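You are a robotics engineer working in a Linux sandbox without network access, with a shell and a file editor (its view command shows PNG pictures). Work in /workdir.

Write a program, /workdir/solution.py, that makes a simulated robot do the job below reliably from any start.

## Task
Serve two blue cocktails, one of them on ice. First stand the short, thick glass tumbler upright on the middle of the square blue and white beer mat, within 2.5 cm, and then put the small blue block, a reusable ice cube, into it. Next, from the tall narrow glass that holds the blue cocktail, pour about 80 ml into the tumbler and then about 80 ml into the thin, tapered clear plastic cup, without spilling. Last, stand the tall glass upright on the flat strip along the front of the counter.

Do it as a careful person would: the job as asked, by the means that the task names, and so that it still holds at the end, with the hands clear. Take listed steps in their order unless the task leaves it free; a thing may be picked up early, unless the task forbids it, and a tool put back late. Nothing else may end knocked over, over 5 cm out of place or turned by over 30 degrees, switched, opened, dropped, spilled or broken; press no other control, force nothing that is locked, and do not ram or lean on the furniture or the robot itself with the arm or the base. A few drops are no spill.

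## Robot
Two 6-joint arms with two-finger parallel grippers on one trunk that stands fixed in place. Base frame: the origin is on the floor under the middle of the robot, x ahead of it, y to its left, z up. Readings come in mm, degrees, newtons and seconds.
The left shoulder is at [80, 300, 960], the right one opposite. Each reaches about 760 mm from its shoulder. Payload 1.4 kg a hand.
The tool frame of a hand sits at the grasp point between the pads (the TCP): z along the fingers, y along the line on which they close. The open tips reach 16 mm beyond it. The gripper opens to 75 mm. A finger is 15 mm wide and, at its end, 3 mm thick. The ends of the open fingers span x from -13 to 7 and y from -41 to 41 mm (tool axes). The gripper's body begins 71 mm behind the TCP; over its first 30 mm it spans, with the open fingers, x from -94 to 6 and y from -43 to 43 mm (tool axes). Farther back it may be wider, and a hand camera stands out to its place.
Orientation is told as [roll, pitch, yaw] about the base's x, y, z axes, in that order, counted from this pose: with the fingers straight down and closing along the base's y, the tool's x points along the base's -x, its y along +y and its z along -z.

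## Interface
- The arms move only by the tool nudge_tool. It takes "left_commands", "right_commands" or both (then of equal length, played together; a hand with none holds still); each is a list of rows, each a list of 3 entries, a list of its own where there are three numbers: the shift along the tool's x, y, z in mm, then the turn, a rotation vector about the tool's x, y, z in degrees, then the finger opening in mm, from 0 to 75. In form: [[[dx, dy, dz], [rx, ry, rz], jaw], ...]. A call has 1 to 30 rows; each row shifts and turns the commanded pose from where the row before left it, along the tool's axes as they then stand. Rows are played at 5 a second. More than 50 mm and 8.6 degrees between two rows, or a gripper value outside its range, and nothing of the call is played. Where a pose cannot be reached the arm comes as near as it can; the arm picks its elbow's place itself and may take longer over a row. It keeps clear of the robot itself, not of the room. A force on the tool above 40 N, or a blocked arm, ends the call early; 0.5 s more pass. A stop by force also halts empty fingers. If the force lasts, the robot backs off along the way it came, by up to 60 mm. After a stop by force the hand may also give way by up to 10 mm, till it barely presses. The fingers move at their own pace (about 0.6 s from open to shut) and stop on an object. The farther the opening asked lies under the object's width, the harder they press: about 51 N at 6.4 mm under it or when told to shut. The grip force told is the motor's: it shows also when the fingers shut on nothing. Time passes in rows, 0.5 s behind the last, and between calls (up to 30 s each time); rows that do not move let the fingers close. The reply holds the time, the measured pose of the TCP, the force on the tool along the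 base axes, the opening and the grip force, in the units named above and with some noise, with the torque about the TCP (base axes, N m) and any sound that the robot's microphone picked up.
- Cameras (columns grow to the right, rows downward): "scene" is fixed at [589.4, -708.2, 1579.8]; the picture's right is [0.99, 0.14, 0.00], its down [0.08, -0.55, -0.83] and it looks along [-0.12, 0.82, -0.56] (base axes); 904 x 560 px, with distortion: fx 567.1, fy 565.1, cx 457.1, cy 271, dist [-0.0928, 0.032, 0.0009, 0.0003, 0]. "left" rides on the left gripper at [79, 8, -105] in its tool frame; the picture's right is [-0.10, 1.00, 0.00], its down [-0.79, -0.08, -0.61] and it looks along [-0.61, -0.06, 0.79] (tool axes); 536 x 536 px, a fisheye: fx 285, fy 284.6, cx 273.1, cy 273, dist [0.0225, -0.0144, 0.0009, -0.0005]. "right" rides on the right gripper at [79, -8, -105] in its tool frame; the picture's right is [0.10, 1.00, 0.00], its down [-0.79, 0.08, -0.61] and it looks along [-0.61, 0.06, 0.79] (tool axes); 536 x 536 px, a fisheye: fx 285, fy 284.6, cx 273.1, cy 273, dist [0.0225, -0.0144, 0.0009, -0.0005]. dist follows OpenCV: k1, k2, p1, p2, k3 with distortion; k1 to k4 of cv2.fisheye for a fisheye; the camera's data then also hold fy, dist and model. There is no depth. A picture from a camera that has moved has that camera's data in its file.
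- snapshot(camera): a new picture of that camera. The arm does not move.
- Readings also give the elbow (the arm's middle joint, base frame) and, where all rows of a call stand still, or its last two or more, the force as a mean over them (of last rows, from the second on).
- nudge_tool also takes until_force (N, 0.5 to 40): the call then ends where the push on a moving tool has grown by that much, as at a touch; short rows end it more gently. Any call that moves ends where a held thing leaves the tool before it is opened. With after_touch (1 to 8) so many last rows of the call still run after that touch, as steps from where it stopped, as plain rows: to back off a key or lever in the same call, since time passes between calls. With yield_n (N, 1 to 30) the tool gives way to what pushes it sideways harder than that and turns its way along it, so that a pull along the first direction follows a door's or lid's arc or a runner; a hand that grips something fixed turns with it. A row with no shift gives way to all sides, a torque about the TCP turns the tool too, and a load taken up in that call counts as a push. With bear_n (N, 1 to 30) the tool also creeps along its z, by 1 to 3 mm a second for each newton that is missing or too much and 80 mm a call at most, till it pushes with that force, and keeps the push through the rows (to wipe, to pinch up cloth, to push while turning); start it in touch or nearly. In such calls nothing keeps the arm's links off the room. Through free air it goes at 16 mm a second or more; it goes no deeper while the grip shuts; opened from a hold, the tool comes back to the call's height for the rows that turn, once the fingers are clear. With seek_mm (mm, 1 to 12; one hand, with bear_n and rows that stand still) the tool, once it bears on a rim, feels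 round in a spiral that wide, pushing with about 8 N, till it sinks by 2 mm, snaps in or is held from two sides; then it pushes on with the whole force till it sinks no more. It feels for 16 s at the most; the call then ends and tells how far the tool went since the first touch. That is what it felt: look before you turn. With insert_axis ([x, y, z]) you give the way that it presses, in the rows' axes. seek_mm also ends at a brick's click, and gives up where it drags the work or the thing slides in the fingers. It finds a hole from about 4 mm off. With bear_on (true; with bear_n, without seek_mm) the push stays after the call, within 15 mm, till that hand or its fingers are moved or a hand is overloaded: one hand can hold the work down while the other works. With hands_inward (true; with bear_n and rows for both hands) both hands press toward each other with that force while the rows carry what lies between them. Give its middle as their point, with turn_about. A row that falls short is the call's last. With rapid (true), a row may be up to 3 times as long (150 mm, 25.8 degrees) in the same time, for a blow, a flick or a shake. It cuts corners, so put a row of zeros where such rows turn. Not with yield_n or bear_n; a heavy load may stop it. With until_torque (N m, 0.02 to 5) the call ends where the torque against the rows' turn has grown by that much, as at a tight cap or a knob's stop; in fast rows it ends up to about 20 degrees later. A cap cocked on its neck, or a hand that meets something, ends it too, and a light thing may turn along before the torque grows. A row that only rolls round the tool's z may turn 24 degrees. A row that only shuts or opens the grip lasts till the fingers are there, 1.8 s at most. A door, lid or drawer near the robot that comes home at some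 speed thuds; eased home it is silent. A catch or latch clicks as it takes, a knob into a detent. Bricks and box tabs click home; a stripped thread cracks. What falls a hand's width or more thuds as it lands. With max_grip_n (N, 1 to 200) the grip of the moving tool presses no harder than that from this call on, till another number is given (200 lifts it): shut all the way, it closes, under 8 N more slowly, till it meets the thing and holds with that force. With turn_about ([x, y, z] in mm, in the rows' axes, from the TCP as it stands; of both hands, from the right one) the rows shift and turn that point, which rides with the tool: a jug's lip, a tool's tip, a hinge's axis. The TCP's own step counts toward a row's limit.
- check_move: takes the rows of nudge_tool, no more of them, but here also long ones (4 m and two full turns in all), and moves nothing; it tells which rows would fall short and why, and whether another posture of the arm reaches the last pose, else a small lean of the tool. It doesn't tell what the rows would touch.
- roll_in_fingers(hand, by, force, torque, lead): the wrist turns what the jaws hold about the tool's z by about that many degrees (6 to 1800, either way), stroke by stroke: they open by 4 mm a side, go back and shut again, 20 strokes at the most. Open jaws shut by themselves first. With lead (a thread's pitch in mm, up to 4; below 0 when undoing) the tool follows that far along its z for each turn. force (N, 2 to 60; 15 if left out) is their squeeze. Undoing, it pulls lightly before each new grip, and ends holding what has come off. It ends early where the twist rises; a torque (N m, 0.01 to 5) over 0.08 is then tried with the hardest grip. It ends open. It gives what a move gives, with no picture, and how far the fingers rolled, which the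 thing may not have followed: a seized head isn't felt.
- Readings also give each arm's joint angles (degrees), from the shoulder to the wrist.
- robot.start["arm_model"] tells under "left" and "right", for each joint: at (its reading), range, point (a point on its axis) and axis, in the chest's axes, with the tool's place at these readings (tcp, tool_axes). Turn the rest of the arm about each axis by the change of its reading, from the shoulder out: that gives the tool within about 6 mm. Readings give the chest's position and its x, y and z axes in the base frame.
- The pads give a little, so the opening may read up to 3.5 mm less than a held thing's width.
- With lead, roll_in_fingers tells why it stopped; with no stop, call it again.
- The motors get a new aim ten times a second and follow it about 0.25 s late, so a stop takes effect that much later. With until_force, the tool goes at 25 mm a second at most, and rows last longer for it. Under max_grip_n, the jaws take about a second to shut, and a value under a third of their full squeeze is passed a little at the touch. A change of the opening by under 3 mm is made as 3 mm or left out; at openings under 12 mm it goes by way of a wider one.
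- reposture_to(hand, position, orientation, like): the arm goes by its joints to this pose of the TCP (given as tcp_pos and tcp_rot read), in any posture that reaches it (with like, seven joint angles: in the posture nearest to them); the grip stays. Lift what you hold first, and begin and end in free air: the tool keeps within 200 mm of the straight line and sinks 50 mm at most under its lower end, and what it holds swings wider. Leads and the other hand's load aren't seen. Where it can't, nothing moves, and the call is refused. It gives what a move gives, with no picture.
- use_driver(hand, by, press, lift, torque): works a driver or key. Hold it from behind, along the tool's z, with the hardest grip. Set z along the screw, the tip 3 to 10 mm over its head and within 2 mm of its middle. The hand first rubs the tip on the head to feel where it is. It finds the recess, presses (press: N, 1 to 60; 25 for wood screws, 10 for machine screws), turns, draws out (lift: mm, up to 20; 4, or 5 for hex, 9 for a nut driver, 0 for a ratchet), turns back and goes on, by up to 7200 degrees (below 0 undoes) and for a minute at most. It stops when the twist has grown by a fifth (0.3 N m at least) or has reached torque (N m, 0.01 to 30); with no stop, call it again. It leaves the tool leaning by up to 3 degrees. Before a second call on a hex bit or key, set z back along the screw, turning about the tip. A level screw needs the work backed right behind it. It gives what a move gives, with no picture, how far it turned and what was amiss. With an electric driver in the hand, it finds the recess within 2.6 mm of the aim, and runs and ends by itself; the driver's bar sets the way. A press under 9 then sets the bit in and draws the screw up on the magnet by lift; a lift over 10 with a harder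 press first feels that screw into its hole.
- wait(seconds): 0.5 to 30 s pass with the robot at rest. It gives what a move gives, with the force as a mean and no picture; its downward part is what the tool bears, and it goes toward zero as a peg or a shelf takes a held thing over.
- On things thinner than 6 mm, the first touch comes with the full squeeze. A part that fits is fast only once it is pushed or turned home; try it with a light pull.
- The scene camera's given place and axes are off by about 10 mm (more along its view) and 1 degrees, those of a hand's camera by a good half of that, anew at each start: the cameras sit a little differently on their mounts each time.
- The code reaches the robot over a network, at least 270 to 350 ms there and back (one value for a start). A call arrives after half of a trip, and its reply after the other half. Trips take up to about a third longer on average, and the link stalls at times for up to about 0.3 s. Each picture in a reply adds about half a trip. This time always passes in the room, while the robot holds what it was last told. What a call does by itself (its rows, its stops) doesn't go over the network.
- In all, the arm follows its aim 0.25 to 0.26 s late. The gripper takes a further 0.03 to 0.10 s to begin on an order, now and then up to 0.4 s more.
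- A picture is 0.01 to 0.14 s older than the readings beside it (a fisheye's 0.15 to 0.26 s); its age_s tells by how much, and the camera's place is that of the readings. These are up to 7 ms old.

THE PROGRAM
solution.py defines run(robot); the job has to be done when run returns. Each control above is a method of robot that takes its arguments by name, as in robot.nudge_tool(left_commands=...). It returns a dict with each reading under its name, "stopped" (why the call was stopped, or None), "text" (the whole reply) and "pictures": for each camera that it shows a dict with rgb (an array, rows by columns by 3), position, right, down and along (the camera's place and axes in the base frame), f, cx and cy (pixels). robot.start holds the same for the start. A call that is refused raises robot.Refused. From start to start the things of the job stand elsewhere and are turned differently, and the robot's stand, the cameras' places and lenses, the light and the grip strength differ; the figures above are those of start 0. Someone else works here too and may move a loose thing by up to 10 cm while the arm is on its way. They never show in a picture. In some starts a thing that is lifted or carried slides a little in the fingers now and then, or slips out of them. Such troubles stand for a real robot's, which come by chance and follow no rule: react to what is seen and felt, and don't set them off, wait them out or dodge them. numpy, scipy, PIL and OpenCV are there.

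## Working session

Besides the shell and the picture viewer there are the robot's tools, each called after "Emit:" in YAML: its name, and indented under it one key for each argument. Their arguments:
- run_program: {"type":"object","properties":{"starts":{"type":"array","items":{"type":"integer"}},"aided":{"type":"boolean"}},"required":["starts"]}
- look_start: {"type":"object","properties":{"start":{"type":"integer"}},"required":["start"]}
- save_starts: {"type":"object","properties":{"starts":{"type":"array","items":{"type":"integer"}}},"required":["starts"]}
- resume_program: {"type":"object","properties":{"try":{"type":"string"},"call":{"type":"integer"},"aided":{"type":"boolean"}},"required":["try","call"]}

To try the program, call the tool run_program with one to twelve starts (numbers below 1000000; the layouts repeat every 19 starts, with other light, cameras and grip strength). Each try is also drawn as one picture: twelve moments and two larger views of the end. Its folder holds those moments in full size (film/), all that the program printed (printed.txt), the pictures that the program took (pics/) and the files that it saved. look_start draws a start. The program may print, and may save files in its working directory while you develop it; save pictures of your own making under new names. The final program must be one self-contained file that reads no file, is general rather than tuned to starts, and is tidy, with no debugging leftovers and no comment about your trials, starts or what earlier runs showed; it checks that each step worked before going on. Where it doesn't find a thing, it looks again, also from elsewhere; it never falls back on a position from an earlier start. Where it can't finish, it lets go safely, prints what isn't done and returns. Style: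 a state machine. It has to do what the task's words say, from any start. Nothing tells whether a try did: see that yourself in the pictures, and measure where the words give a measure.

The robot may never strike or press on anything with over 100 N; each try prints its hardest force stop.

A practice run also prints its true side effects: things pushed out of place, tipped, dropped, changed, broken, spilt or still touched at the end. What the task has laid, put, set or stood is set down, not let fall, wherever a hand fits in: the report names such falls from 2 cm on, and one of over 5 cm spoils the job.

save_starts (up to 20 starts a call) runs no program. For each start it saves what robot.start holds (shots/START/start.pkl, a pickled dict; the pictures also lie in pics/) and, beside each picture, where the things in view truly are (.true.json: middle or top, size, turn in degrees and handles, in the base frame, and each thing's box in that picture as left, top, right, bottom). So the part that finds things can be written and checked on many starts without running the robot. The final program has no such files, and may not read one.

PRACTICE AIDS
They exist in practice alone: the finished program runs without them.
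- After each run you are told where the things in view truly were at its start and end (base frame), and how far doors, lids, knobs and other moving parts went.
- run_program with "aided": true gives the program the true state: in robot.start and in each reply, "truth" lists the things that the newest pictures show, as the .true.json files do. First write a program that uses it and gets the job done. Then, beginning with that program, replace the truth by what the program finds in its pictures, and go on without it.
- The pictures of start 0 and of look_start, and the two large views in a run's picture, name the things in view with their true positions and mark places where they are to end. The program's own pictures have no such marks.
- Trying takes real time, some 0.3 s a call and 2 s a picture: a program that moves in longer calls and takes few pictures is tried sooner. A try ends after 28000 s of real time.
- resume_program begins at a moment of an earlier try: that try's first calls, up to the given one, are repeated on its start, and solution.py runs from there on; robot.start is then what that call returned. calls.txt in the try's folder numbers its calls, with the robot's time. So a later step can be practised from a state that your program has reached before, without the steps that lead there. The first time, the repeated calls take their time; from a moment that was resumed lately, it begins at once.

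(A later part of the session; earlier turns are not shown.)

```bash
cd /workdir && cat src/*.py > /tmp/new.py && python3 -m py_compile /tmp/new.py && awk 'length>120' /tmp/new.py | wc -l && grep -n -E "instrument|pickle|open\(" /tmp/new.py; wc -l /tmp/new.py; diff /tmp/new.py /tmp/sol_024.py | head -300
```

```text
0
1972 /tmp/new.py
866d865
<         self.strip = None        # the xs at which things were found on the counter's front strip
1034,1041d1032
<     def hazard(self, load, positions, axes):
<         """How far each pose takes a load from where it is carried safely: low, over the strip and off its edge."""
<         if not load:
<             return np.zeros(positions.shape[:-1])
<         (x, _, z), strip = np.moveaxis(positions + axes @ load.foot, -1, 0), self.world.strip
<         near, far = min(strip.min() + 15, strip.mean() - 50), strip.mean() + 90
<         return np.maximum(z - COUNTER - LIFT, 0) + 4 * np.maximum(near - x, 0) + np.maximum(x - far, 0)
< 
1077,1079c1068,1070
<     def free_spots(self, name, depths, ys):
<         """The places of a grid along the strip where a thing would stand well clear of the others and the mat."""
<         spots = np.stack(combinations(self.world.strip.mean() + np.array(depths), ys, [COUNTER]), 1)
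---
>     def free_spots(self, name, xs, ys):
>         """The places of a grid on the counter where a thing would stand well clear of the others and the mat."""
>         spots = np.stack(combinations(xs, ys, [COUNTER]), 1)
1143,1146d1133
<         if hand.load:
<             way = np.linalg.norm(positions - hand.aim[0], axis=1) + np.linalg.norm(positions - near[0], axis=1)
<             hazards = np.maximum(self.hazard(hand.load, positions, axes), self.hazard(hand.load, *near))
<             costs += way / 100 + hazards / 40
1153c1140
<         """Poses that lead the hand to `goal` within its reach, with room to spare and little hazard to its load."""
---
>         """Poses that lead the hand to `goal` within its reach and with room to spare."""
1158,1159c1145,1146
<         best, way = -np.inf, None
<         for attempt, boldness in enumerate((0.0, 0.5, 1.0, 1.0, *[1.5, 1.2] * 8)):
---
>         best = -np.inf, None
>         for boldness in (0.0, 0.5, 1.0, 1.0, *[1.5, 1.2] * 8):
1164,1165c1151
<             lifts = draw(-10, 170, (n, 2, 1)) * (draw(0, 1, (n, 1, 1)) < 0.6)
<             corners[:, 1:3] += boldness * (lifts * UP + draw(-140, 120, (n, 2, 1)) * outward
---
>             corners[:, 1:3] += boldness * (draw(-10, 170, (n, 2, 1)) * UP + draw(-140, 60, (n, 2, 1)) * outward
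1167,1171c1153
<             shares[:, 1:3] += boldness * draw(-0.4, 0.4, (n, 2))
<             if way:   # half of the tries vary the best way so far
<                 corners[::2, 1:3] = way[0] + draw(-40, 40, (n // 2, 2, 3)) * draw(0.2, 1, (n // 2, 1, 1))
<                 shares[::2, 1:3] = way[1] + draw(-0.1, 0.1, (n // 2, 2))
<             shares = np.clip(shares, 0, 1)
---
>             shares[:, 1:3] = np.clip(shares[:, 1:3] + boldness * draw(-0.4, 0.4, (n, 2)), 0, 1)
1174,1175c1156,1158
<             reached = eases.min(1) > min(1.5, eases[0, 0], max(eases[0, -1], -1)) - 0.5
<             if not reached.any():
---
>             lengths = np.linalg.norm(np.diff(corners, axis=1), axis=2).sum(1)
>             reached = np.flatnonzero(eases.min(1) > min(1.5, eases[0, 0], max(eases[0, -1], -1)) - 0.5)
>             if not len(reached):
1177,1179c1160,1161
<             corners, shares, positions, axes = (part[reached] for part in (corners, shares, positions, axes))
<             clearances = self.clearance(hand, positions, axes, hand.opening, hand.load)
<             ends = [np.minimum(clearances[:, [k]], 30) + 0.25 * np.linalg.norm(positions - pose[0], axis=2)
---
>             clearances = self.clearance(hand, positions[reached], axes[reached], hand.opening, hand.load)
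>             ends = [np.minimum(clearances[:, [k]], 30) + 0.25 * np.linalg.norm(positions[reached] - pose[0], axis=2)
1182,1185c1164
<             lengths = np.linalg.norm(np.diff(corners, axis=1), axis=2).sum(1)
<             hazards = self.hazard(hand.load, positions, axes)
<             hazards = hazards.max(1) - hazards[:, [0, -1]].max(1)
<             merits = np.where(shortfalls < 12, -shortfalls - 0.015 * lengths - 0.2 * hazards, -np.inf)
---
>             merits = -shortfalls - 0.015 * lengths[reached]
1187,1191c1166,1170
<             if merits[k] > best:
<                 best, way, shortfall, hazard = merits[k], (corners[k, 1:3], shares[k, 1:3]), shortfalls[k], hazards[k]
<             if way and shortfall < 3 and (hazard < 5 or attempt > 9):
<                 break
<         if not way:
---
>             if merits[k] > best[0] and shortfalls[k] < 12:
>                 best = merits[k], [(positions[reached[k], j], axes[reached[k], j]) for j in (10, 20)]
>                 if shortfalls[k] < 3:
>                     break
>         if best[1] is None:
1193c1172
<         return [*zip(way[0], frames[np.rint(100 * way[1]).astype(int)]), goal]
---
>         return [*best[1], goal]
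1466c1445
<         """Looks for a thing where the map has it, where the scene camera suggests, then all over. True if found."""
---
>         """Looks for a thing from above: where the map has it, where the scene camera suggests, then all over."""
1477,1478c1456,1457
<                     return True
<         return False
---
>                     return
>         raise Setback(f"the {name} can't be found")
1645a1625
>         self.strip = None                           # an x that lies well on the counter's front strip
1647d1626
<         self.vain_searches = 0
1715c1694
<         world, scene = self.world, self.crew.glance()
---
>         scene = self.crew.glance()
1717,1722c1696,1699
<             if name not in world.confirmed and not self.crew.search(name, scene):
<                 print(f"The {name} can't be found")
<                 self.vain_searches += 1
<                 return self.survey if self.vain_searches < 3 else self.give_up
<         if world.strip is None:
<             world.strip = np.array([world.places[name][0] for name in ("glass", "tumbler", "mat", "cube")])
---
>             if name not in self.world.confirmed:
>                 self.crew.search(name, scene)
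>         if self.strip is None:
>             self.strip = np.mean([self.world.places[name][0] for name in ("glass", "tumbler", "mat", "cube")])
1746,1747c1723
<             spots = self.handy_spots(name, onward)
<             if planner.grasp(hands, name, lambda hand, load: planner.placing(hand, load, spots)[1]):
---
>             if planner.grasp(hands, name, lambda hand, load: planner.placing(hand, load, self.handy_spots(name))[1]):
1750c1726
<         self.crew.carry(name, self.handy_spots(name, onward))
---
>         self.crew.carry(name, self.handy_spots(name))
1752,1761c1728,1730
<     def handy_spots(self, name, onward):
<         """Free places for a thing that both hands reach; if there are any, those from which the job can go on."""
<         places, spots, handy = self.world.places, self.planner.free_spots(name, [-40, 0], np.arange(-150, 151, 30)), []
<         place = places[name]
<         for spot in spots:
<             places[name] = np.r_[spot, place[3]]
<             if self.planner.grasp(self.crew.hands, name, onward):
<                 handy.append(spot)
<         places[name] = place
<         return handy or spots
---
>     def handy_spots(self, name):
>         """Free places that both hands reach."""
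>         return self.planner.free_spots(name, [self.strip - 40, self.strip], np.arange(-150, 151, 30))
1765c1734
<         spots = self.planner.free_spots(name, [0], np.arange(-480, 121 if name == "glass" else 361, 30))
---
>         spots = self.planner.free_spots(name, [self.strip], np.arange(-480, 121 if name == "glass" else 361, 30))
1792c1761
<             crew.stand_at(self.planner.free_spots("cube", [-40, 0], np.arange(-240, 241, 30)))
---
>             crew.stand_at(self.planner.free_spots("cube", [self.strip - 40, self.strip], np.arange(-240, 241, 30)))
1939c1908,1909
<         crew.stand_at(self.planner.free_spots("glass", [-20, 0, 20], np.arange(-480, 241, 30)))
---
>         ys = np.arange(-480, 241, 30) if not self.thirsty() else np.arange(-90, 91, 30)
>         crew.stand_at(self.planner.free_spots("glass", [self.strip - 20, self.strip, self.strip + 20], ys))
```

```bash
cd /workdir && cp /tmp/new.py solution.py && cp solution.py /tmp/sol_025.py && rm -rf /tmp/src_025 && cp -r src /tmp/src_025
```

```text
(no output)
```

Emit:
run_program:
  starts: [9000,9002,9003,9004,9006,9007,9008,9009,9011,9012,9014,9015]

```text
start 9000: the program ran to its end; ended at 348 s after 146 calls; force stops 0; side effects: none; picture: runs/025_start9000/film.png
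truly, at the start (base frame, mm): tumbler middle [594.0, 37.0, 946.0], turned -84.0 degrees; beer mat middle [457.0, -24.0, 901.0], turned 165.0 degrees; small block middle [427.0, 170.0, 922.0], turned 88.0 degrees; tall glass middle [606.0, -268.0, 975.0], turned -19.0 degrees; plastic cup middle [700.0, -105.0, 933.0], turned -90.0 degrees; counter front strip top [510.0, 300.0, 900.0], turned -90.0 degrees; sixth lane key middle [403.0, -348.0, 775.0], slid to -0.0 (shut 0.0, open 5.0); third lane key middle [403.0, 386.0, 775.0], slid to -0.0 (shut 0.0, open 5.0); fourth lane key middle [403.0, 143.0, 775.0], slid to -0.0 (shut 0.0, open 5.0); fifth lane key middle [403.0, -105.0, 775.0], slid to -0.0 (shut 0.0, open 5.0); second lane key middle [403.0, 621.0, 775.0], slid to -0.0 (shut 0.0, open 5.0); fifth cup carrier middle [701.0, -105.0, 886.0], slid to 334.8 (shut 0.0, open 335.0)
truly, at the end (base frame, mm): tumbler middle [453.0, -23.0, 948.0], turned -105.0 degrees; beer mat middle [457.0, -24.0, 901.0], turned 165.0 degrees; small block middle [452.0, -23.0, 936.0], turned 51.0 degrees; tall glass middle [541.0, -244.0, 975.0], turned 5.0 degrees; plastic cup middle [700.0, -104.0, 933.0], turned -90.0 degrees; counter front strip top [510.0, 300.0, 900.0], turned -90.0 degrees; sixth lane key middle [403.0, -348.0, 775.0], slid to -0.0 (shut 0.0, open 5.0); fourth lane key middle [403.0, 143.0, 775.0], slid to -0.0 (shut 0.0, open 5.0); fifth lane key middle [403.0, -105.0, 775.0], slid to -0.0 (shut 0.0, open 5.0)
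truly, parts that move: sixth lane key slides from 0 (shut) to 5 (open) mm: -0 at the start, -0 to -0 on the way, -0 at the end; third lane key slides from 0 (shut) to 5 (open) mm: -0 at the start, -0 to -0 on the way, -0 at the end; fourth lane key slides from 0 (shut) to 5 (open) mm: -0 at the start, -0 to -0 on the way, -0 at the end; fifth lane key slides from 0 (shut) to 5 (open) mm: -0 at the start, -0 to -0 on the way, -0 at the end; second lane key slides from 0 (shut) to 5 (open) mm: -0 at the start, -0 to -0 on the way, -0 at the end; fifth cup carrier slides from 0 (shut) to 335 (open) mm: 334.8 at the start, 334.8 to 334.8 on the way, 334.8 at the end; fourth cup carrier slides from 0 (shut) to 319 (open) mm: 0 at the start, 0 to 0 on the way, 0 at the end; sixth cup carrier slides from 0 (shut) to 377 (open) mm: 0 at the start, 0 to 0 on the way, 0 at the end
Poured into the tumbler: 80 ml
Poured into the cup: 76 ml

start 9002: the program ran to its end; ended at 392 s after 167 calls; force stops 0; side effects: none; picture: runs/025_start9002/film.png
truly, at the start (base frame, mm): tumbler middle [602.0, 187.0, 946.0], turned 28.0 degrees; beer mat middle [597.0, 12.0, 901.0], turned -176.0 degrees; small block middle [476.0, 92.0, 922.0], turned -26.0 degrees; tall glass middle [459.0, -1.0, 975.0], turned 139.0 degrees; plastic cup middle [700.0, -305.0, 933.0], turned -90.0 degrees; counter front strip top [510.0, 100.0, 900.0], turned -90.0 degrees; fifth lane key middle [403.0, -305.0, 775.0], slid to -0.0 (shut 0.0, open 5.0); third lane key middle [403.0, 186.0, 775.0], slid to -0.0 (shut 0.0, open 5.0); second lane key middle [403.0, 421.0, 775.0], slid to -0.0 (shut 0.0, open 5.0); fourth lane key middle [403.0, -57.0, 775.0], slid to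 -0.0 (shut 0.0, open 5.0); sixth lane key middle [403.0, -548.0, 775.0], slid to -0.0 (shut 0.0, open 5.0); first lane key middle [403.0, 662.0, 775.0], slid to -0.0 (shut 0.0, open 5.0); fifth cup carrier middle [701.0, -305.0, 886.0], slid to 334.8 (shut 0.0, open 335.0)
truly, at the end (base frame, mm): tumbler middle [600.0, 11.0, 948.0], turned -6.0 degrees; beer mat middle [597.0, 12.0, 901.0], turned -176.0 degrees; small block middle [601.0, 11.0, 936.0], turned -28.0 degrees; tall glass middle [528.0, -365.0, 975.0], turned 150.0 degrees; plastic cup middle [701.0, -303.0, 933.0], turned -89.0 degrees; counter front strip top [510.0, 100.0, 900.0], turned -90.0 degrees; fifth lane key middle [403.0, -305.0, 775.0], slid to -0.0 (shut 0.0, open 5.0); third lane key middle [403.0, 186.0, 775.0], slid to -0.0 (shut 0.0, open 5.0); sixth lane key middle [403.0, -548.0, 775.0], slid to -0.0 (shut 0.0, open 5.0); fifth cup carrier middle [701.0, -305.0, 886.0], slid to 334.8 (shut 0.0, open 335.0); fourth lane key middle [403.0, -57.0, 775.0], slid to -0.0 (shut 0.0, open 5.0)
truly, parts that move: fifth lane key slides from 0 (shut) to 5 (open) mm: -0 at the start, -0 to -0 on the way, -0 at the end; third lane key slides from 0 (shut) to 5 (open) mm: -0 at the start, -0 to -0 on the way, -0 at the end; second lane key slides from 0 (shut) to 5 (open) mm: -0 at the start, -0 to -0 on the way, -0 at the end; fourth lane key slides from 0 (shut) to 5 (open) mm: -0 at the start, -0 to -0 on the way, -0 at the end; sixth lane key slides from 0 (shut) to 5 (open) mm: -0 at the start, -0 to -0 on the way, -0 at the end; first lane key slides from 0 (shut) to 5 (open) mm: -0 at the start, -0 to -0 on the way, -0 at the end; fifth cup carrier slides from 0 (shut) to 335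 (open) mm: 334.8 at the start, 334.8 to 334.8 on the way, 334.8 at the end; third cup carrier slides from 0 (shut) to 318 (open) mm: 0 at the start, 0 to 0 on the way, 0 at the end
Poured into the tumbler: 84 ml
Poured into the cup: 81 ml

start 9003: the program ran to its end; ended at 398 s after 173 calls; force stops 0; side effects: none; picture: runs/025_start9003/film.png
truly, at the start (base frame, mm): tumbler middle [602.0, 145.0, 946.0], turned -146.0 degrees; beer mat middle [458.0, -142.0, 901.0], turned -89.0 degrees; small block middle [498.0, 82.0, 922.0], turned 57.0 degrees; tall glass middle [600.0, -247.0, 975.0], turned -127.0 degrees; plastic cup middle [700.0, -105.0, 933.0], turned -90.0 degrees; counter front strip top [510.0, 300.0, 900.0], turned -90.0 degrees; sixth lane key middle [403.0, -348.0, 775.0], slid to -0.0 (shut 0.0, open 5.0); third lane key middle [403.0, 386.0, 775.0], slid to -0.0 (shut 0.0, open 5.0); fourth lane key middle [403.0, 143.0, 775.0], slid to -0.0 (shut 0.0, open 5.0); fifth lane key middle [403.0, -105.0, 775.0], slid to -0.0 (shut 0.0, open 5.0); second lane key middle [403.0, 621.0, 775.0], slid to -0.0 (shut 0.0, open 5.0); fifth cup carrier middle [701.0, -105.0, 886.0], slid to 334.8 (shut 0.0, open 335.0)
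truly, at the end (base frame, mm): tumbler middle [457.0, -144.0, 948.0], turned 170.0 degrees; beer mat middle [458.0, -142.0, 901.0], turned -89.0 degrees; tall glass middle [559.0, -299.0, 975.0], turned -125.0 degrees; plastic cup middle [701.0, -103.0, 933.0], turned -91.0 degrees; counter front strip top [510.0, 300.0, 900.0], turned -90.0 degrees; sixth lane key middle [403.0, -348.0, 775.0], slid to -0.0 (shut 0.0, open 5.0); fourth lane key middle [403.0, 143.0, 775.0], slid to -0.0 (shut 0.0, open 5.0); fifth lane key middle [403.0, -105.0, 775.0], slid to -0.0 (shut 0.0, open 5.0)
truly, parts that move: sixth lane key slides from 0 (shut) to 5 (open) mm: -0 at the start, -0 to -0 on the way, -0 at the end; third lane key slides from 0 (shut) to 5 (open) mm: -0 at the start, -0 to -0 on the way, -0 at the end; fourth lane key slides from 0 (shut) to 5 (open) mm: -0 at the start, -0 to -0 on the way, -0 at the end; fifth lane key slides from 0 (shut) to 5 (open) mm: -0 at the start, -0 to -0 on the way, -0 at the end; second lane key slides from 0 (shut) to 5 (open) mm: -0 at the start, -0 to -0 on the way, -0 at the end; fifth cup carrier slides from 0 (shut) to 335 (open) mm: 334.8 at the start, 334.8 to 334.8 on the way, 334.8 at the end; fourth cup carrier slides from 0 (shut) to 319 (open) mm: 0 at the start, 0 to 0 on the way, 0 at the end; sixth cup carrier slides from 0 (shut) to 377 (open) mm: 0 at the start, 0 to 0 on the way, 0 at the end
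Poured into the tumbler: 85 ml
Poured into the cup: 81 ml

start 9004: the program ran to its end; ended at 321 s after 140 calls; force stops 0; side effects: none; picture: runs/025_start9004/film.png
truly, at the start (base frame, mm): tumbler middle [484.0, 73.0, 946.0], turned -66.0 degrees; beer mat middle [435.0, -233.0, 901.0], turned -106.0 degrees; small block middle [461.0, -112.0, 922.0], turned -123.0 degrees; tall glass middle [522.0, -380.0, 975.0], turned 81.0 degrees; plastic cup middle [700.0, -355.0, 933.0], turned -90.0 degrees; counter front strip top [510.0, 50.0, 900.0], turned -90.0 degrees; fifth lane key middle [403.0, -355.0, 775.0], slid to -0.0 (shut 0.0, open 5.0); second lane key middle [403.0, 371.0, 775.0], slid to -0.0 (shut 0.0, open 5.0); third lane key middle [403.0, 136.0, 775.0], slid to -0.0 (shut 0.0, open 5.0); fourth lane key middle [403.0, -107.0, 775.0], slid to -0.0 (shut 0.0, open 5.0); sixth lane key middle [403.0, -598.0, 775.0], slid to -0.0 (shut 0.0, open 5.0); first lane key middle [403.0, 612.0, 775.0], slid to -0.0 (shut 0.0, open 5.0); fifth cup carrier middle [701.0, -355.0, 886.0], slid to 334.8 (shut 0.0, open 335.0)
truly, at the end (base frame, mm): tumbler middle [432.0, -231.0, 948.0], turned -18.0 degrees; beer mat middle [435.0, -233.0, 901.0], turned -106.0 degrees; small block middle [432.0, -231.0, 936.0], turned -169.0 degrees; tall glass middle [500.0, -393.0, 975.0], turned 49.0 degrees; plastic cup middle [699.0, -358.0, 933.0], turned -90.0 degrees; counter front strip top [510.0, 50.0, 900.0], turned -90.0 degrees; fifth lane key middle [403.0, -355.0, 775.0], slid to -0.0 (shut 0.0, open 5.0); sixth lane key middle [403.0, -598.0, 775.0], slid to -0.0 (shut 0.0, open 5.0); third lane key middle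 [403.0, 136.0, 775.0], slid to -0.0 (shut 0.0, open 5.0); fourth lane key middle [403.0, -107.0, 775.0], slid to -0.0 (shut 0.0, open 5.0); fifth cup carrier middle [701.0, -355.0, 886.0], slid to 334.8 (shut 0.0, open 335.0)
truly, parts that move: fifth lane key slides from 0 (shut) to 5 (open) mm: -0 at the start, -0 to -0 on the way, -0 at the end; second lane key slides from 0 (shut) to 5 (open) mm: -0 at the start, -0 to -0 on the way, -0 at the end; third lane key slides from 0 (shut) to 5 (open) mm: -0 at the start, -0 to -0 on the way, -0 at the end; fourth lane key slides from 0 (shut) to 5 (open) mm: -0 at the start, -0 to -0 on the way, -0 at the end; sixth lane key slides from 0 (shut) to 5 (open) mm: -0 at the start, -0 to -0 on the way, -0 at the end; first lane key slides from 0 (shut) to 5 (open) mm: -0 at the start, -0 to -0 on the way, -0 at the end; fifth cup carrier slides from 0 (shut) to 335 (open) mm: 334.8 at the start, 334.8 to 334.8 on the way, 334.8 at the end; fourth cup carrier slides from 0 (shut) to 319 (open) mm: 0 at the start, 0 to 0 on the way, 0 at the end
Poured into the tumbler: 79 ml
Poured into the cup: 80 ml

start 9006: the program ran to its end; ended at 429 s after 179 calls; force stops 0; side effects: none; picture: runs/025_start9006/film.png
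truly, at the start (base frame, mm): tumbler middle [488.0, 273.0, 946.0], turned -110.0 degrees; beer mat middle [515.0, -81.0, 901.0], turned 162.0 degrees; small block middle [526.0, 64.0, 922.0], turned 73.0 degrees; tall glass middle [598.0, -195.0, 975.0], turned -97.0 degrees; plastic cup middle [700.0, -205.0, 933.0], turned -90.0 degrees; counter front strip top [510.0, 200.0, 900.0], turned -90.0 degrees; third lane key middle [403.0, 286.0, 775.0], slid to -0.0 (shut 0.0, open 5.0); fifth lane key middle [403.0, -205.0, 775.0], slid to -0.0 (shut 0.0, open 5.0); sixth lane key middle [403.0, -448.0, 775.0], slid to -0.0 (shut 0.0, open 5.0); second lane key middle [403.0, 521.0, 775.0], slid to -0.0 (shut 0.0, open 5.0); fourth lane key middle [403.0, 43.0, 775.0], slid to -0.0 (shut 0.0, open 5.0); fifth cup carrier middle [701.0, -205.0, 886.0], slid to 334.8 (shut 0.0, open 335.0)
truly, at the end (base frame, mm): tumbler middle [519.0, -83.0, 948.0], turned 175.0 degrees; beer mat middle [515.0, -81.0, 901.0], turned 162.0 degrees; small block middle [520.0, -83.0, 936.0], turned 47.0 degrees; tall glass middle [555.0, -325.0, 975.0], turned -128.0 degrees; plastic cup middle [701.0, -203.0, 933.0], turned -87.0 degrees; counter front strip top [510.0, 200.0, 900.0], turned -90.0 degrees; sixth lane key middle [403.0, -448.0, 775.0], slid to -0.0 (shut 0.0, open 5.0); fifth lane key middle [403.0, -205.0, 775.0], slid to -0.0 (shut 0.0, open 5.0)
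truly, parts that move: third lane key slides from 0 (shut) to 5 (open) mm: -0 at the start, -0 to -0 on the way, -0 at the end; fifth lane key slides from 0 (shut) to 5 (open) mm: -0 at the start, -0 to -0 on the way, -0 at the end; sixth lane key slides from 0 (shut) to 5 (open) mm: -0 at the start, -0 to -0 on the way, -0 at the end; second lane key slides from 0 (shut) to 5 (open) mm: -0 at the start, -0 to -0 on the way, -0 at the end; fourth lane key slides from 0 (shut) to 5 (open) mm: -0 at the start, -0 to -0 on the way, -0 at the end; fifth cup carrier slides from 0 (shut) to 335 (open) mm: 334.8 at the start, 334.8 to 334.8 on the way, 334.8 at the end; sixth cup carrier slides from 0 (shut) to 377 (open) mm: 0 at the start, 0 to 0 on the way, 0 at the end
Setback: the right hand was stopped: stopped in row 15 (right hand): the held thing left the tool; the commanded pose is now the measured one
Poured into the tumbler: 79 ml
Poured into the cup: 80 ml

start 9007: the program ran to its end; ended at 342 s after 144 calls; force stops 0; side effects: none; picture: runs/025_start9007/film.png
truly, at the start (base frame, mm): tumbler middle [538.0, 125.0, 946.0], turned -54.0 degrees; beer mat middle [560.0, -88.0, 901.0], turned -93.0 degrees; small block middle [466.0, -113.0, 922.0], turned -47.0 degrees; tall glass middle [478.0, -308.0, 975.0], turned 36.0 degrees; plastic cup middle [700.0, -255.0, 933.0], turned -90.0 degrees; counter front strip top [510.0, 150.0, 900.0], turned -90.0 degrees; fifth lane key middle [403.0, -255.0, 775.0], slid to -0.0 (shut 0.0, open 5.0); third lane key middle [403.0, 236.0, 775.0], slid to -0.0 (shut 0.0, open 5.0); second lane key middle [403.0, 471.0, 775.0], slid to -0.0 (shut 0.0, open 5.0); fourth lane key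 middle [403.0, -7.0, 775.0], slid to -0.0 (shut 0.0, open 5.0); sixth lane key middle [403.0, -498.0, 775.0], slid to -0.0 (shut 0.0, open 5.0); fifth cup carrier middle [701.0, -255.0, 886.0], slid to 334.8 (shut 0.0, open 335.0); first lane key middle [403.0, 712.0, 775.0], slid to -0.0 (shut 0.0, open 5.0)
truly, at the end (base frame, mm): tumbler middle [558.0, -85.0, 948.0], turned -110.0 degrees; beer mat middle [560.0, -88.0, 901.0], turned -94.0 degrees; small block middle [558.0, -84.0, 936.0], turned -67.0 degrees; tall glass middle [533.0, -322.0, 975.0], turned -5.0 degrees; plastic cup middle [700.0, -253.0, 933.0], turned -89.0 degrees; counter front strip top [510.0, 150.0, 900.0], turned -90.0 degrees; fifth lane key middle [403.0, -255.0, 775.0], slid to -0.0 (shut 0.0, open 5.0); sixth lane key middle [403.0, -498.0, 775.0], slid to -0.0 (shut 0.0, open 5.0); fifth cup carrier middle [701.0, -255.0, 886.0], slid to 334.8 (shut 0.0, open 335.0)
truly, parts that move: fifth lane key slides from 0 (shut) to 5 (open) mm: -0 at the start, -0 to -0 on the way, -0 at the end; third lane key slides from 0 (shut) to 5 (open) mm: -0 at the start, -0 to -0 on the way, -0 at the end; second lane key slides from 0 (shut) to 5 (open) mm: -0 at the start, -0 to -0 on the way, -0 at the end; fourth lane key slides from 0 (shut) to 5 (open) mm: -0 at the start, -0 to -0 on the way, -0 at the end; sixth lane key slides from 0 (shut) to 5 (open) mm: -0 at the start, -0 to -0 on the way, -0 at the end; fifth cup carrier slides from 0 (shut) to 335 (open) mm: 334.8 at the start, 334.8 to 334.8 on the way, 334.8 at the end; first lane key slides from 0 (shut) to 5 (open) mm: -0 at the start, -0 to -0 on the way, -0 at the end; sixth cup carrier slides from 0 (shut) to 377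 (open) mm: 0 at the start, 0 to 0 on the way, 0 at the end
Poured into the tumbler: 79 ml
Poured into the cup: 74 ml

start 9008: the program ran to its end; ended at 371 s after 162 calls; force stops 0; side effects: none; picture: runs/025_start9008/film.png
truly, at the start (base frame, mm): tumbler middle [594.0, -20.0, 946.0], turned 172.0 degrees; beer mat middle [561.0, -169.0, 901.0], turned -99.0 degrees; small block middle [414.0, 22.0, 922.0], turned 89.0 degrees; tall glass middle [466.0, -213.0, 975.0], turned 96.0 degrees; plastic cup middle [700.0, -305.0, 933.0], turned -90.0 degrees; counter front strip top [510.0, 100.0, 900.0], turned -90.0 degrees; fifth lane key middle [403.0, -305.0, 775.0], slid to -0.0 (shut 0.0, open 5.0); third lane key middle [403.0, 186.0, 775.0], slid to -0.0 (shut 0.0, open 5.0); second lane key middle [403.0, 421.0, 775.0], slid to -0.0 (shut 0.0, open 5.0); fourth lane key middle [403.0, -57.0, 775.0], slid to -0.0 (shut 0.0, open 5.0); sixth lane key middle [403.0, -548.0, 775.0], slid to -0.0 (shut 0.0, open 5.0); first lane key middle [403.0, 662.0, 775.0], slid to -0.0 (shut 0.0, open 5.0); fifth cup carrier middle [701.0, -305.0, 886.0], slid to 334.8 (shut 0.0, open 335.0)
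truly, at the end (base frame, mm): tumbler middle [559.0, -167.0, 948.0], turned 115.0 degrees; beer mat middle [561.0, -169.0, 901.0], turned -99.0 degrees; small block middle [559.0, -168.0, 936.0], turned 105.0 degrees; tall glass middle [529.0, -357.0, 975.0], turned 93.0 degrees; plastic cup middle [700.0, -303.0, 933.0], turned -90.0 degrees; counter front strip top [510.0, 100.0, 900.0], turned -90.0 degrees; fifth lane key middle [403.0, -305.0, 775.0], slid to -0.0 (shut 0.0, open 5.0); sixth lane key middle [403.0, -548.0, 775.0], slid to -0.0 (shut 0.0, open 5.0); fifth cup carrier middle [701.0, -305.0, 886.0], slid to 334.8 (shut 0.0, open 335.0); fourth lane key middle [403.0, -57.0, 775.0], slid to -0.0 (shut 0.0, open 5.0)
truly, parts that move: fifth lane key slides from 0 (shut) to 5 (open) mm: -0 at the start, -0 to -0 on the way, -0 at the end; third lane key slides from 0 (shut) to 5 (open) mm: -0 at the start, -0 to -0 on the way, -0 at the end; second lane key slides from 0 (shut) to 5 (open) mm: -0 at the start, -0 to -0 on the way, -0 at the end; fourth lane key slides from 0 (shut) to 5 (open) mm: -0 at the start, -0 to -0 on the way, -0 at the end; sixth lane key slides from 0 (shut) to 5 (open) mm: -0 at the start, -0 to -0 on the way, -0 at the end; first lane key slides from 0 (shut) to 5 (open) mm: -0 at the start, -0 to -0 on the way, -0 at the end; fifth cup carrier slides from 0 (shut) to 335 (open) mm: 334.8 at the start, 334.8 to 334.8 on the way, 334.8 at the end; sixth cup carrier slides from 0 (shut) to 377 (open) mm: 0 at the start, 0 to 0 on the way, 0 at the end
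Poured into the tumbler: 81 ml
Poured into the cup: 77 ml

start 9009: the program ran to its end; ended at 334 s after 143 calls; force stops 0; side effects: none; picture: runs/025_start9009/film.png
truly, at the start (base frame, mm): tumbler middle [580.0, -33.0, 946.0], turned 65.0 degrees; beer mat middle [598.0, -153.0, 901.0], turned -112.0 degrees; small block middle [428.0, -219.0, 922.0], turned -167.0 degrees; tall glass middle [526.0, -380.0, 975.0], turned 35.0 degrees; plastic cup middle [700.0, -355.0, 933.0], turned -90.0 degrees; counter front strip top [510.0, 50.0, 900.0], turned -90.0 degrees; fifth lane key middle [403.0, -355.0, 775.0], slid to -0.0 (shut 0.0, open 5.0); second lane key middle [403.0, 371.0, 775.0], slid to -0.0 (shut 0.0, open 5.0); third lane key middle [403.0, 136.0, 775.0], slid to -0.0 (shut 0.0, open 5.0); fourth lane key middle [403.0, -107.0, 775.0], slid to -0.0 (shut 0.0, open 5.0); sixth lane key middle [403.0, -598.0, 775.0], slid to -0.0 (shut 0.0, open 5.0); first lane key middle [403.0, 612.0, 775.0], slid to -0.0 (shut 0.0, open 5.0); fifth cup carrier middle [701.0, -355.0, 886.0], slid to 334.8 (shut 0.0, open 335.0)
truly, at the end (base frame, mm): tumbler middle [598.0, -155.0, 948.0], turned 79.0 degrees; beer mat middle [598.0, -153.0, 901.0], turned -112.0 degrees; tall glass middle [534.0, -269.0, 975.0], turned 26.0 degrees; plastic cup middle [701.0, -357.0, 933.0], turned -92.0 degrees; counter front strip top [510.0, 50.0, 900.0], turned -90.0 degrees; second lane key middle [403.0, 371.0, 775.0], slid to -0.0 (shut 0.0, open 5.0); fifth lane key middle [403.0, -355.0, 775.0], slid to -0.0 (shut 0.0, open 5.0); third lane key middle [403.0, 136.0, 775.0], slid to -0.0 (shut 0.0, open 5.0); sixth lane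 key middle [403.0, -598.0, 775.0], slid to -0.0 (shut 0.0, open 5.0); first lane key middle [403.0, 612.0, 775.0], slid to -0.0 (shut 0.0, open 5.0); fourth lane key middle [403.0, -107.0, 775.0], slid to -0.0 (shut 0.0, open 5.0); fifth cup carrier middle [701.0, -355.0, 886.0], slid to 334.8 (shut 0.0, open 335.0)
truly, parts that move: fifth lane key slides from 0 (shut) to 5 (open) mm: -0 at the start, -0 to -0 on the way, -0 at the end; second lane key slides from 0 (shut) to 5 (open) mm: -0 at the start, -0 to -0 on the way, -0 at the end; third lane key slides from 0 (shut) to 5 (open) mm: -0 at the start, -0 to -0 on the way, -0 at the end; fourth lane key slides from 0 (shut) to 5 (open) mm: -0 at the start, -0 to -0 on the way, -0 at the end; sixth lane key slides from 0 (shut) to 5 (open) mm: -0 at the start, -0 to -0 on the way, -0 at the end; first lane key slides from 0 (shut) to 5 (open) mm: -0 at the start, -0 to -0 on the way, -0 at the end; fifth cup carrier slides from 0 (shut) to 335 (open) mm: 334.8 at the start, 334.8 to 334.8 on the way, 334.8 at the end; fourth cup carrier slides from 0 (shut) to 319 (open) mm: 0 at the start, 0 to 0 on the way, 0 at the end
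Poured into the tumbler: 77 ml
Poured into the cup: 84 ml

start 9011: the program ran to its end; ended at 339 s after 144 calls; force stops 0; side effects: none; picture: runs/025_start9011/film.png
truly, at the start (base frame, mm): tumbler middle [589.0, 22.0, 946.0], turned 175.0 degrees; beer mat middle [449.0, -241.0, 901.0], turned 87.0 degrees; small block middle [454.0, -112.0, 922.0], turned -47.0 degrees; tall glass middle [621.0, -466.0, 975.0], turned 131.0 degrees; plastic cup middle [700.0, -305.0, 933.0], turned -90.0 degrees; counter front strip top [510.0, 100.0, 900.0], turned -90.0 degrees; fifth lane key middle [403.0, -305.0, 775.0], slid to -0.0 (shut 0.0, open 5.0); third lane key middle [403.0, 186.0, 775.0], slid to -0.0 (shut 0.0, open 5.0); second lane key middle [403.0, 421.0, 775.0], slid to -0.0 (shut 0.0, open 5.0); fourth lane key middle [403.0, -57.0, 775.0], slid to -0.0 (shut 0.0, open 5.0); sixth lane key middle [403.0, -548.0, 775.0], slid to -0.0 (shut 0.0, open 5.0); first lane key middle [403.0, 662.0, 775.0], slid to -0.0 (shut 0.0, open 5.0); fifth cup carrier middle [701.0, -305.0, 886.0], slid to 334.8 (shut 0.0, open 335.0)
truly, at the end (base frame, mm): tumbler middle [450.0, -243.0, 948.0], turned 168.0 degrees; beer mat middle [449.0, -241.0, 901.0], turned 86.0 degrees; small block middle [449.0, -243.0, 936.0], turned -81.0 degrees; tall glass middle [532.0, -385.0, 975.0], turned 115.0 degrees; plastic cup middle [700.0, -303.0, 933.0], turned -90.0 degrees; counter front strip top [510.0, 100.0, 900.0], turned -90.0 degrees; fifth lane key middle [403.0, -305.0, 775.0], slid to -0.0 (shut 0.0, open 5.0); second lane key middle [403.0, 421.0, 775.0], slid to -0.0 (shut 0.0, open 5.0); third lane key middle [403.0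, 186.0, 775.0], slid to -0.0 (shut 0.0, open 5.0); sixth lane key middle [403.0, -548.0, 775.0], slid to -0.0 (shut 0.0, open 5.0); fifth cup carrier middle [701.0, -305.0, 886.0], slid to 334.8 (shut 0.0, open 335.0); first lane key middle [403.0, 662.0, 775.0], slid to -0.0 (shut 0.0, open 5.0); fourth lane key middle [403.0, -57.0, 775.0], slid to -0.0 (shut 0.0, open 5.0)
truly, parts that move: fifth lane key slides from 0 (shut) to 5 (open) mm: -0 at the start, -0 to -0 on the way, -0 at the end; third lane key slides from 0 (shut) to 5 (open) mm: -0 at the start, -0 to -0 on the way, -0 at the end; second lane key slides from 0 (shut) to 5 (open) mm: -0 at the start, -0 to -0 on the way, -0 at the end; fourth lane key slides from 0 (shut) to 5 (open) mm: -0 at the start, -0 to -0 on the way, -0 at the end; sixth lane key slides from 0 (shut) to 5 (open) mm: -0 at the start, -0 to -0 on the way, -0 at the end; first lane key slides from 0 (shut) to 5 (open) mm: -0 at the start, -0 to -0 on the way, -0 at the end; fifth cup carrier slides from 0 (shut) to 335 (open) mm: 334.8 at the start, 334.8 to 334.8 on the way, 334.8 at the end; fourth cup carrier slides from 0 (shut) to 319 (open) mm: 0 at the start, 0 to 0 on the way, 0 at the end
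Poured into the tumbler: 79 ml
Poured into the cup: 78 ml

start 9012: the program ran to its end; ended at 337 s after 150 calls; force stops 0; side effects: none; picture: runs/025_start9012/film.png
truly, at the start (base frame, mm): tumbler middle [580.0, 238.0, 946.0], turned -51.0 degrees; beer mat middle [621.0, -45.0, 901.0], turned 125.0 degrees; small block middle [460.0, 74.0, 922.0], turned 81.0 degrees; tall glass middle [505.0, -168.0, 975.0], turned 85.0 degrees; plastic cup middle [700.0, -205.0, 933.0], turned -90.0 degrees; counter front strip top [510.0, 200.0, 900.0], turned -90.0 degrees; third lane key middle [403.0, 286.0, 775.0], slid to -0.0 (shut 0.0, open 5.0); fifth lane key middle [403.0, -205.0, 775.0], slid to -0.0 (shut 0.0, open 5.0); sixth lane key middle [403.0, -448.0, 775.0], slid to -0.0 (shut 0.0, open 5.0); second lane key middle [403.0, 521.0, 775.0], slid to -0.0 (shut 0.0, open 5.0); fourth lane key middle [403.0, 43.0, 775.0], slid to -0.0 (shut 0.0, open 5.0); fifth cup carrier middle [701.0, -205.0, 886.0], slid to 334.8 (shut 0.0, open 335.0)
truly, at the end (base frame, mm): tumbler middle [629.0, -47.0, 948.0], turned -107.0 degrees; beer mat middle [621.0, -45.0, 901.0], turned 125.0 degrees; tall glass middle [547.0, -294.0, 975.0], turned 55.0 degrees; plastic cup middle [700.0, -203.0, 933.0], turned -89.0 degrees; counter front strip top [510.0, 200.0, 900.0], turned -90.0 degrees; sixth lane key middle [403.0, -448.0, 775.0], slid to -0.0 (shut 0.0, open 5.0); fifth lane key middle [403.0, -205.0, 775.0], slid to -0.0 (shut 0.0, open 5.0); fifth cup carrier middle [701.0, -205.0, 886.0], slid to 334.8 (shut 0.0, open 335.0)
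truly, parts that move: third lane key slides from 0 (shut) to 5 (open) mm: -0 at the start, -0 to -0 on the way, -0 at the end; fifth lane key slides from 0 (shut) to 5 (open) mm: -0 at the start, -0 to -0 on the way, -0 at the end; sixth lane key slides from 0 (shut) to 5 (open) mm: -0 at the start, -0 to -0 on the way, -0 at the end; second lane key slides from 0 (shut) to 5 (open) mm: -0 at the start, -0 to -0 on the way, -0 at the end; fourth lane key slides from 0 (shut) to 5 (open) mm: -0 at the start, -0 to -0 on the way, -0 at the end; fifth cup carrier slides from 0 (shut) to 335 (open) mm: 334.8 at the start, 334.8 to 334.8 on the way, 334.8 at the end; fourth cup carrier slides from 0 (shut) to 319 (open) mm: 0 at the start, 0 to 0 on the way, 0 at the end; sixth cup carrier slides from 0 (shut) to 377 (open) mm: 0 at the start, 0 to 0 on the way, 0 at the end
Poured into the tumbler: 79 ml
Poured into the cup: 78 ml

start 9014: the program ran to its end; ended at 132 s after 71 calls; force stops 0; side effects: none; picture: runs/025_start9014/film.png
truly, at the start (base frame, mm): tumbler middle [507.0, 293.0, 946.0], turned -108.0 degrees; beer mat middle [625.0, 74.0, 901.0], turned -111.0 degrees; small block middle [405.0, 222.0, 922.0], turned -81.0 degrees; tall glass middle [517.0, -165.0, 975.0], turned 86.0 degrees; plastic cup middle [700.0, -305.0, 933.0], turned -90.0 degrees; counter front strip top [510.0, 100.0, 900.0], turned -90.0 degrees; fifth lane key middle [403.0, -305.0, 775.0], slid to -0.0 (shut 0.0, open 5.0); second lane key middle [403.0, 421.0, 775.0], slid to -0.0 (shut 0.0, open 5.0); third lane key middle [403.0, 186.0, 775.0], slid to -0.0 (shut 0.0, open 5.0); fourth lane key middle [403.0, -57.0, 775.0], slid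 to -0.0 (shut 0.0, open 5.0); sixth lane key middle [403.0, -548.0, 775.0], slid to -0.0 (shut 0.0, open 5.0); first lane key middle [403.0, 662.0, 775.0], slid to -0.0 (shut 0.0, open 5.0); fifth cup carrier middle [701.0, -305.0, 886.0], slid to 334.8 (shut 0.0, open 335.0)
truly, at the end (base frame, mm): tumbler middle [505.0, 294.0, 946.0], turned -113.0 degrees; beer mat middle [625.0, 74.0, 901.0], turned -111.0 degrees; small block middle [405.0, 222.0, 922.0], turned -81.0 degrees; tall glass middle [517.0, -165.0, 975.0], turned 86.0 degrees; plastic cup middle [700.0, -305.0, 933.0], turned -90.0 degrees; counter front strip top [510.0, 100.0, 900.0], turned -90.0 degrees; fifth lane key middle [403.0, -305.0, 775.0], slid to -0.0 (shut 0.0, open 5.0); third lane key middle [403.0, 186.0, 775.0], slid to -0.0 (shut 0.0, open 5.0); sixth lane key middle [403.0, -548.0, 775.0], slid to -0.0 (shut 0.0, open 5.0); fourth lane key middle [403.0, -57.0, 775.0], slid to -0.0 (shut 0.0, open 5.0); fifth cup carrier middle [701.0, -305.0, 886.0], slid to 334.8 (shut 0.0, open 335.0)
truly, parts that move: fifth lane key slides from 0 (shut) to 5 (open) mm: -0 at the start, -0 to -0 on the way, -0 at the end; second lane key slides from 0 (shut) to 5 (open) mm: -0 at the start, -0 to -0 on the way, -0 at the end; third lane key slides from 0 (shut) to 5 (open) mm: -0 at the start, -0 to -0 on the way, -0 at the end; fourth lane key slides from 0 (shut) to 5 (open) mm: -0 at the start, -0 to -0 on the way, -0 at the end; sixth lane key slides from 0 (shut) to 5 (open) mm: -0 at the start, -0 to -0 on the way, -0 at the end; first lane key slides from 0 (shut) to 5 (open) mm: -0 at the start, -0 to -0 on the way, -0 at the end; fifth cup carrier slides from 0 (shut)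 to 335 (open) mm: 334.8 at the start, 334.8 to 334.8 on the way, 334.8 at the end; third cup carrier slides from 0 (shut) to 318 (open) mm: 0 at the start, 0 to 0 on the way, 0 at the end
Setback: there is no place for the tumbler
Setback: there is no place for the tumbler
Setback: there is no place for the tumbler
Setback: there is no place for the tumbler
Setback: there is no place for the tumbler
Setback: there is no place for the tumbler
Setback: there is no place for the tumbler
Setback: there is no place for the tumbler
Setback: there is no place for the tumbler
Setback: there is no place for the tumbler
Poured into the tumbler: 0 ml
Poured into the cup: 0 ml
Not done: standing the tumbler on the mat
Not done: putting the ice cube into the tumbler
Not done: pouring into the tumbler
Not done: pouring into the cup
Not done: standing the tall glass on the strip

start 9015: the program ran to its end; ended at 342 s after 151 calls; force stops 0; side effects: none; picture: runs/025_start9015/film.png
truly, at the start (base frame, mm): tumbler middle [498.0, 126.0, 946.0], turned 1.0 degrees; beer mat middle [528.0, -72.0, 901.0], turned -103.0 degrees; small block middle [513.0, 22.0, 922.0], turned -4.0 degrees; tall glass middle [589.0, -229.0, 975.0], turned 127.0 degrees; plastic cup middle [700.0, -255.0, 933.0], turned -90.0 degrees; counter front strip top [510.0, 150.0, 900.0], turned -90.0 degrees; fifth lane key middle [403.0, -255.0, 775.0], slid to -0.0 (shut 0.0, open 5.0); third lane key middle [403.0, 236.0, 775.0], slid to -0.0 (shut 0.0, open 5.0); second lane key middle [403.0, 471.0, 775.0], slid to -0.0 (shut 0.0, open 5.0); sixth lane key middle [403.0, -498.0, 775.0], slid to -0.0 (shut 0.0, open 5.0); fourth lane key middle [403.0, -7.0,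 775.0], slid to -0.0 (shut 0.0, open 5.0); fifth cup carrier middle [701.0, -255.0, 886.0], slid to 334.8 (shut 0.0, open 335.0); first lane key middle [403.0, 712.0, 775.0], slid to -0.0 (shut 0.0, open 5.0)
truly, at the end (base frame, mm): tumbler middle [529.0, -75.0, 948.0], turned -44.0 degrees; beer mat middle [528.0, -72.0, 901.0], turned -103.0 degrees; tall glass middle [531.0, -330.0, 975.0], turned 134.0 degrees; plastic cup middle [700.0, -253.0, 933.0], turned -90.0 degrees; counter front strip top [510.0, 150.0, 900.0], turned -90.0 degrees; fifth lane key middle [403.0, -255.0, 775.0], slid to -0.0 (shut 0.0, open 5.0); sixth lane key middle [403.0, -498.0, 775.0], slid to -0.0 (shut 0.0, open 5.0); fifth cup carrier middle [701.0, -255.0, 886.0], slid to 334.8 (shut 0.0, open 335.0)
truly, parts that move: fifth lane key slides from 0 (shut) to 5 (open) mm: -0 at the start, -0 to -0 on the way, -0 at the end; third lane key slides from 0 (shut) to 5 (open) mm: -0 at the start, -0 to -0 on the way, -0 at the end; second lane key slides from 0 (shut) to 5 (open) mm: -0 at the start, -0 to -0 on the way, -0 at the end; sixth lane key slides from 0 (shut) to 5 (open) mm: -0 at the start, -0 to -0 on the way, -0 at the end; fourth lane key slides from 0 (shut) to 5 (open) mm: -0 at the start, -0 to -0 on the way, -0 at the end; fifth cup carrier slides from 0 (shut) to 335 (open) mm: 334.8 at the start, 334.8 to 334.8 on the way, 334.8 at the end; first lane key slides from 0 (shut) to 5 (open) mm: -0 at the start, -0 to -0 on the way, -0 at the end; sixth cup carrier slides from 0 (shut) to 377 (open) mm: 0 at the start, 0 to 0 on the way, 0 at the end
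Setback: the left hand was stopped: left hand out of reach, approached as far as the arm can
Poured into the tumbler: 82 ml
Poured into the cup: 78 ml
```

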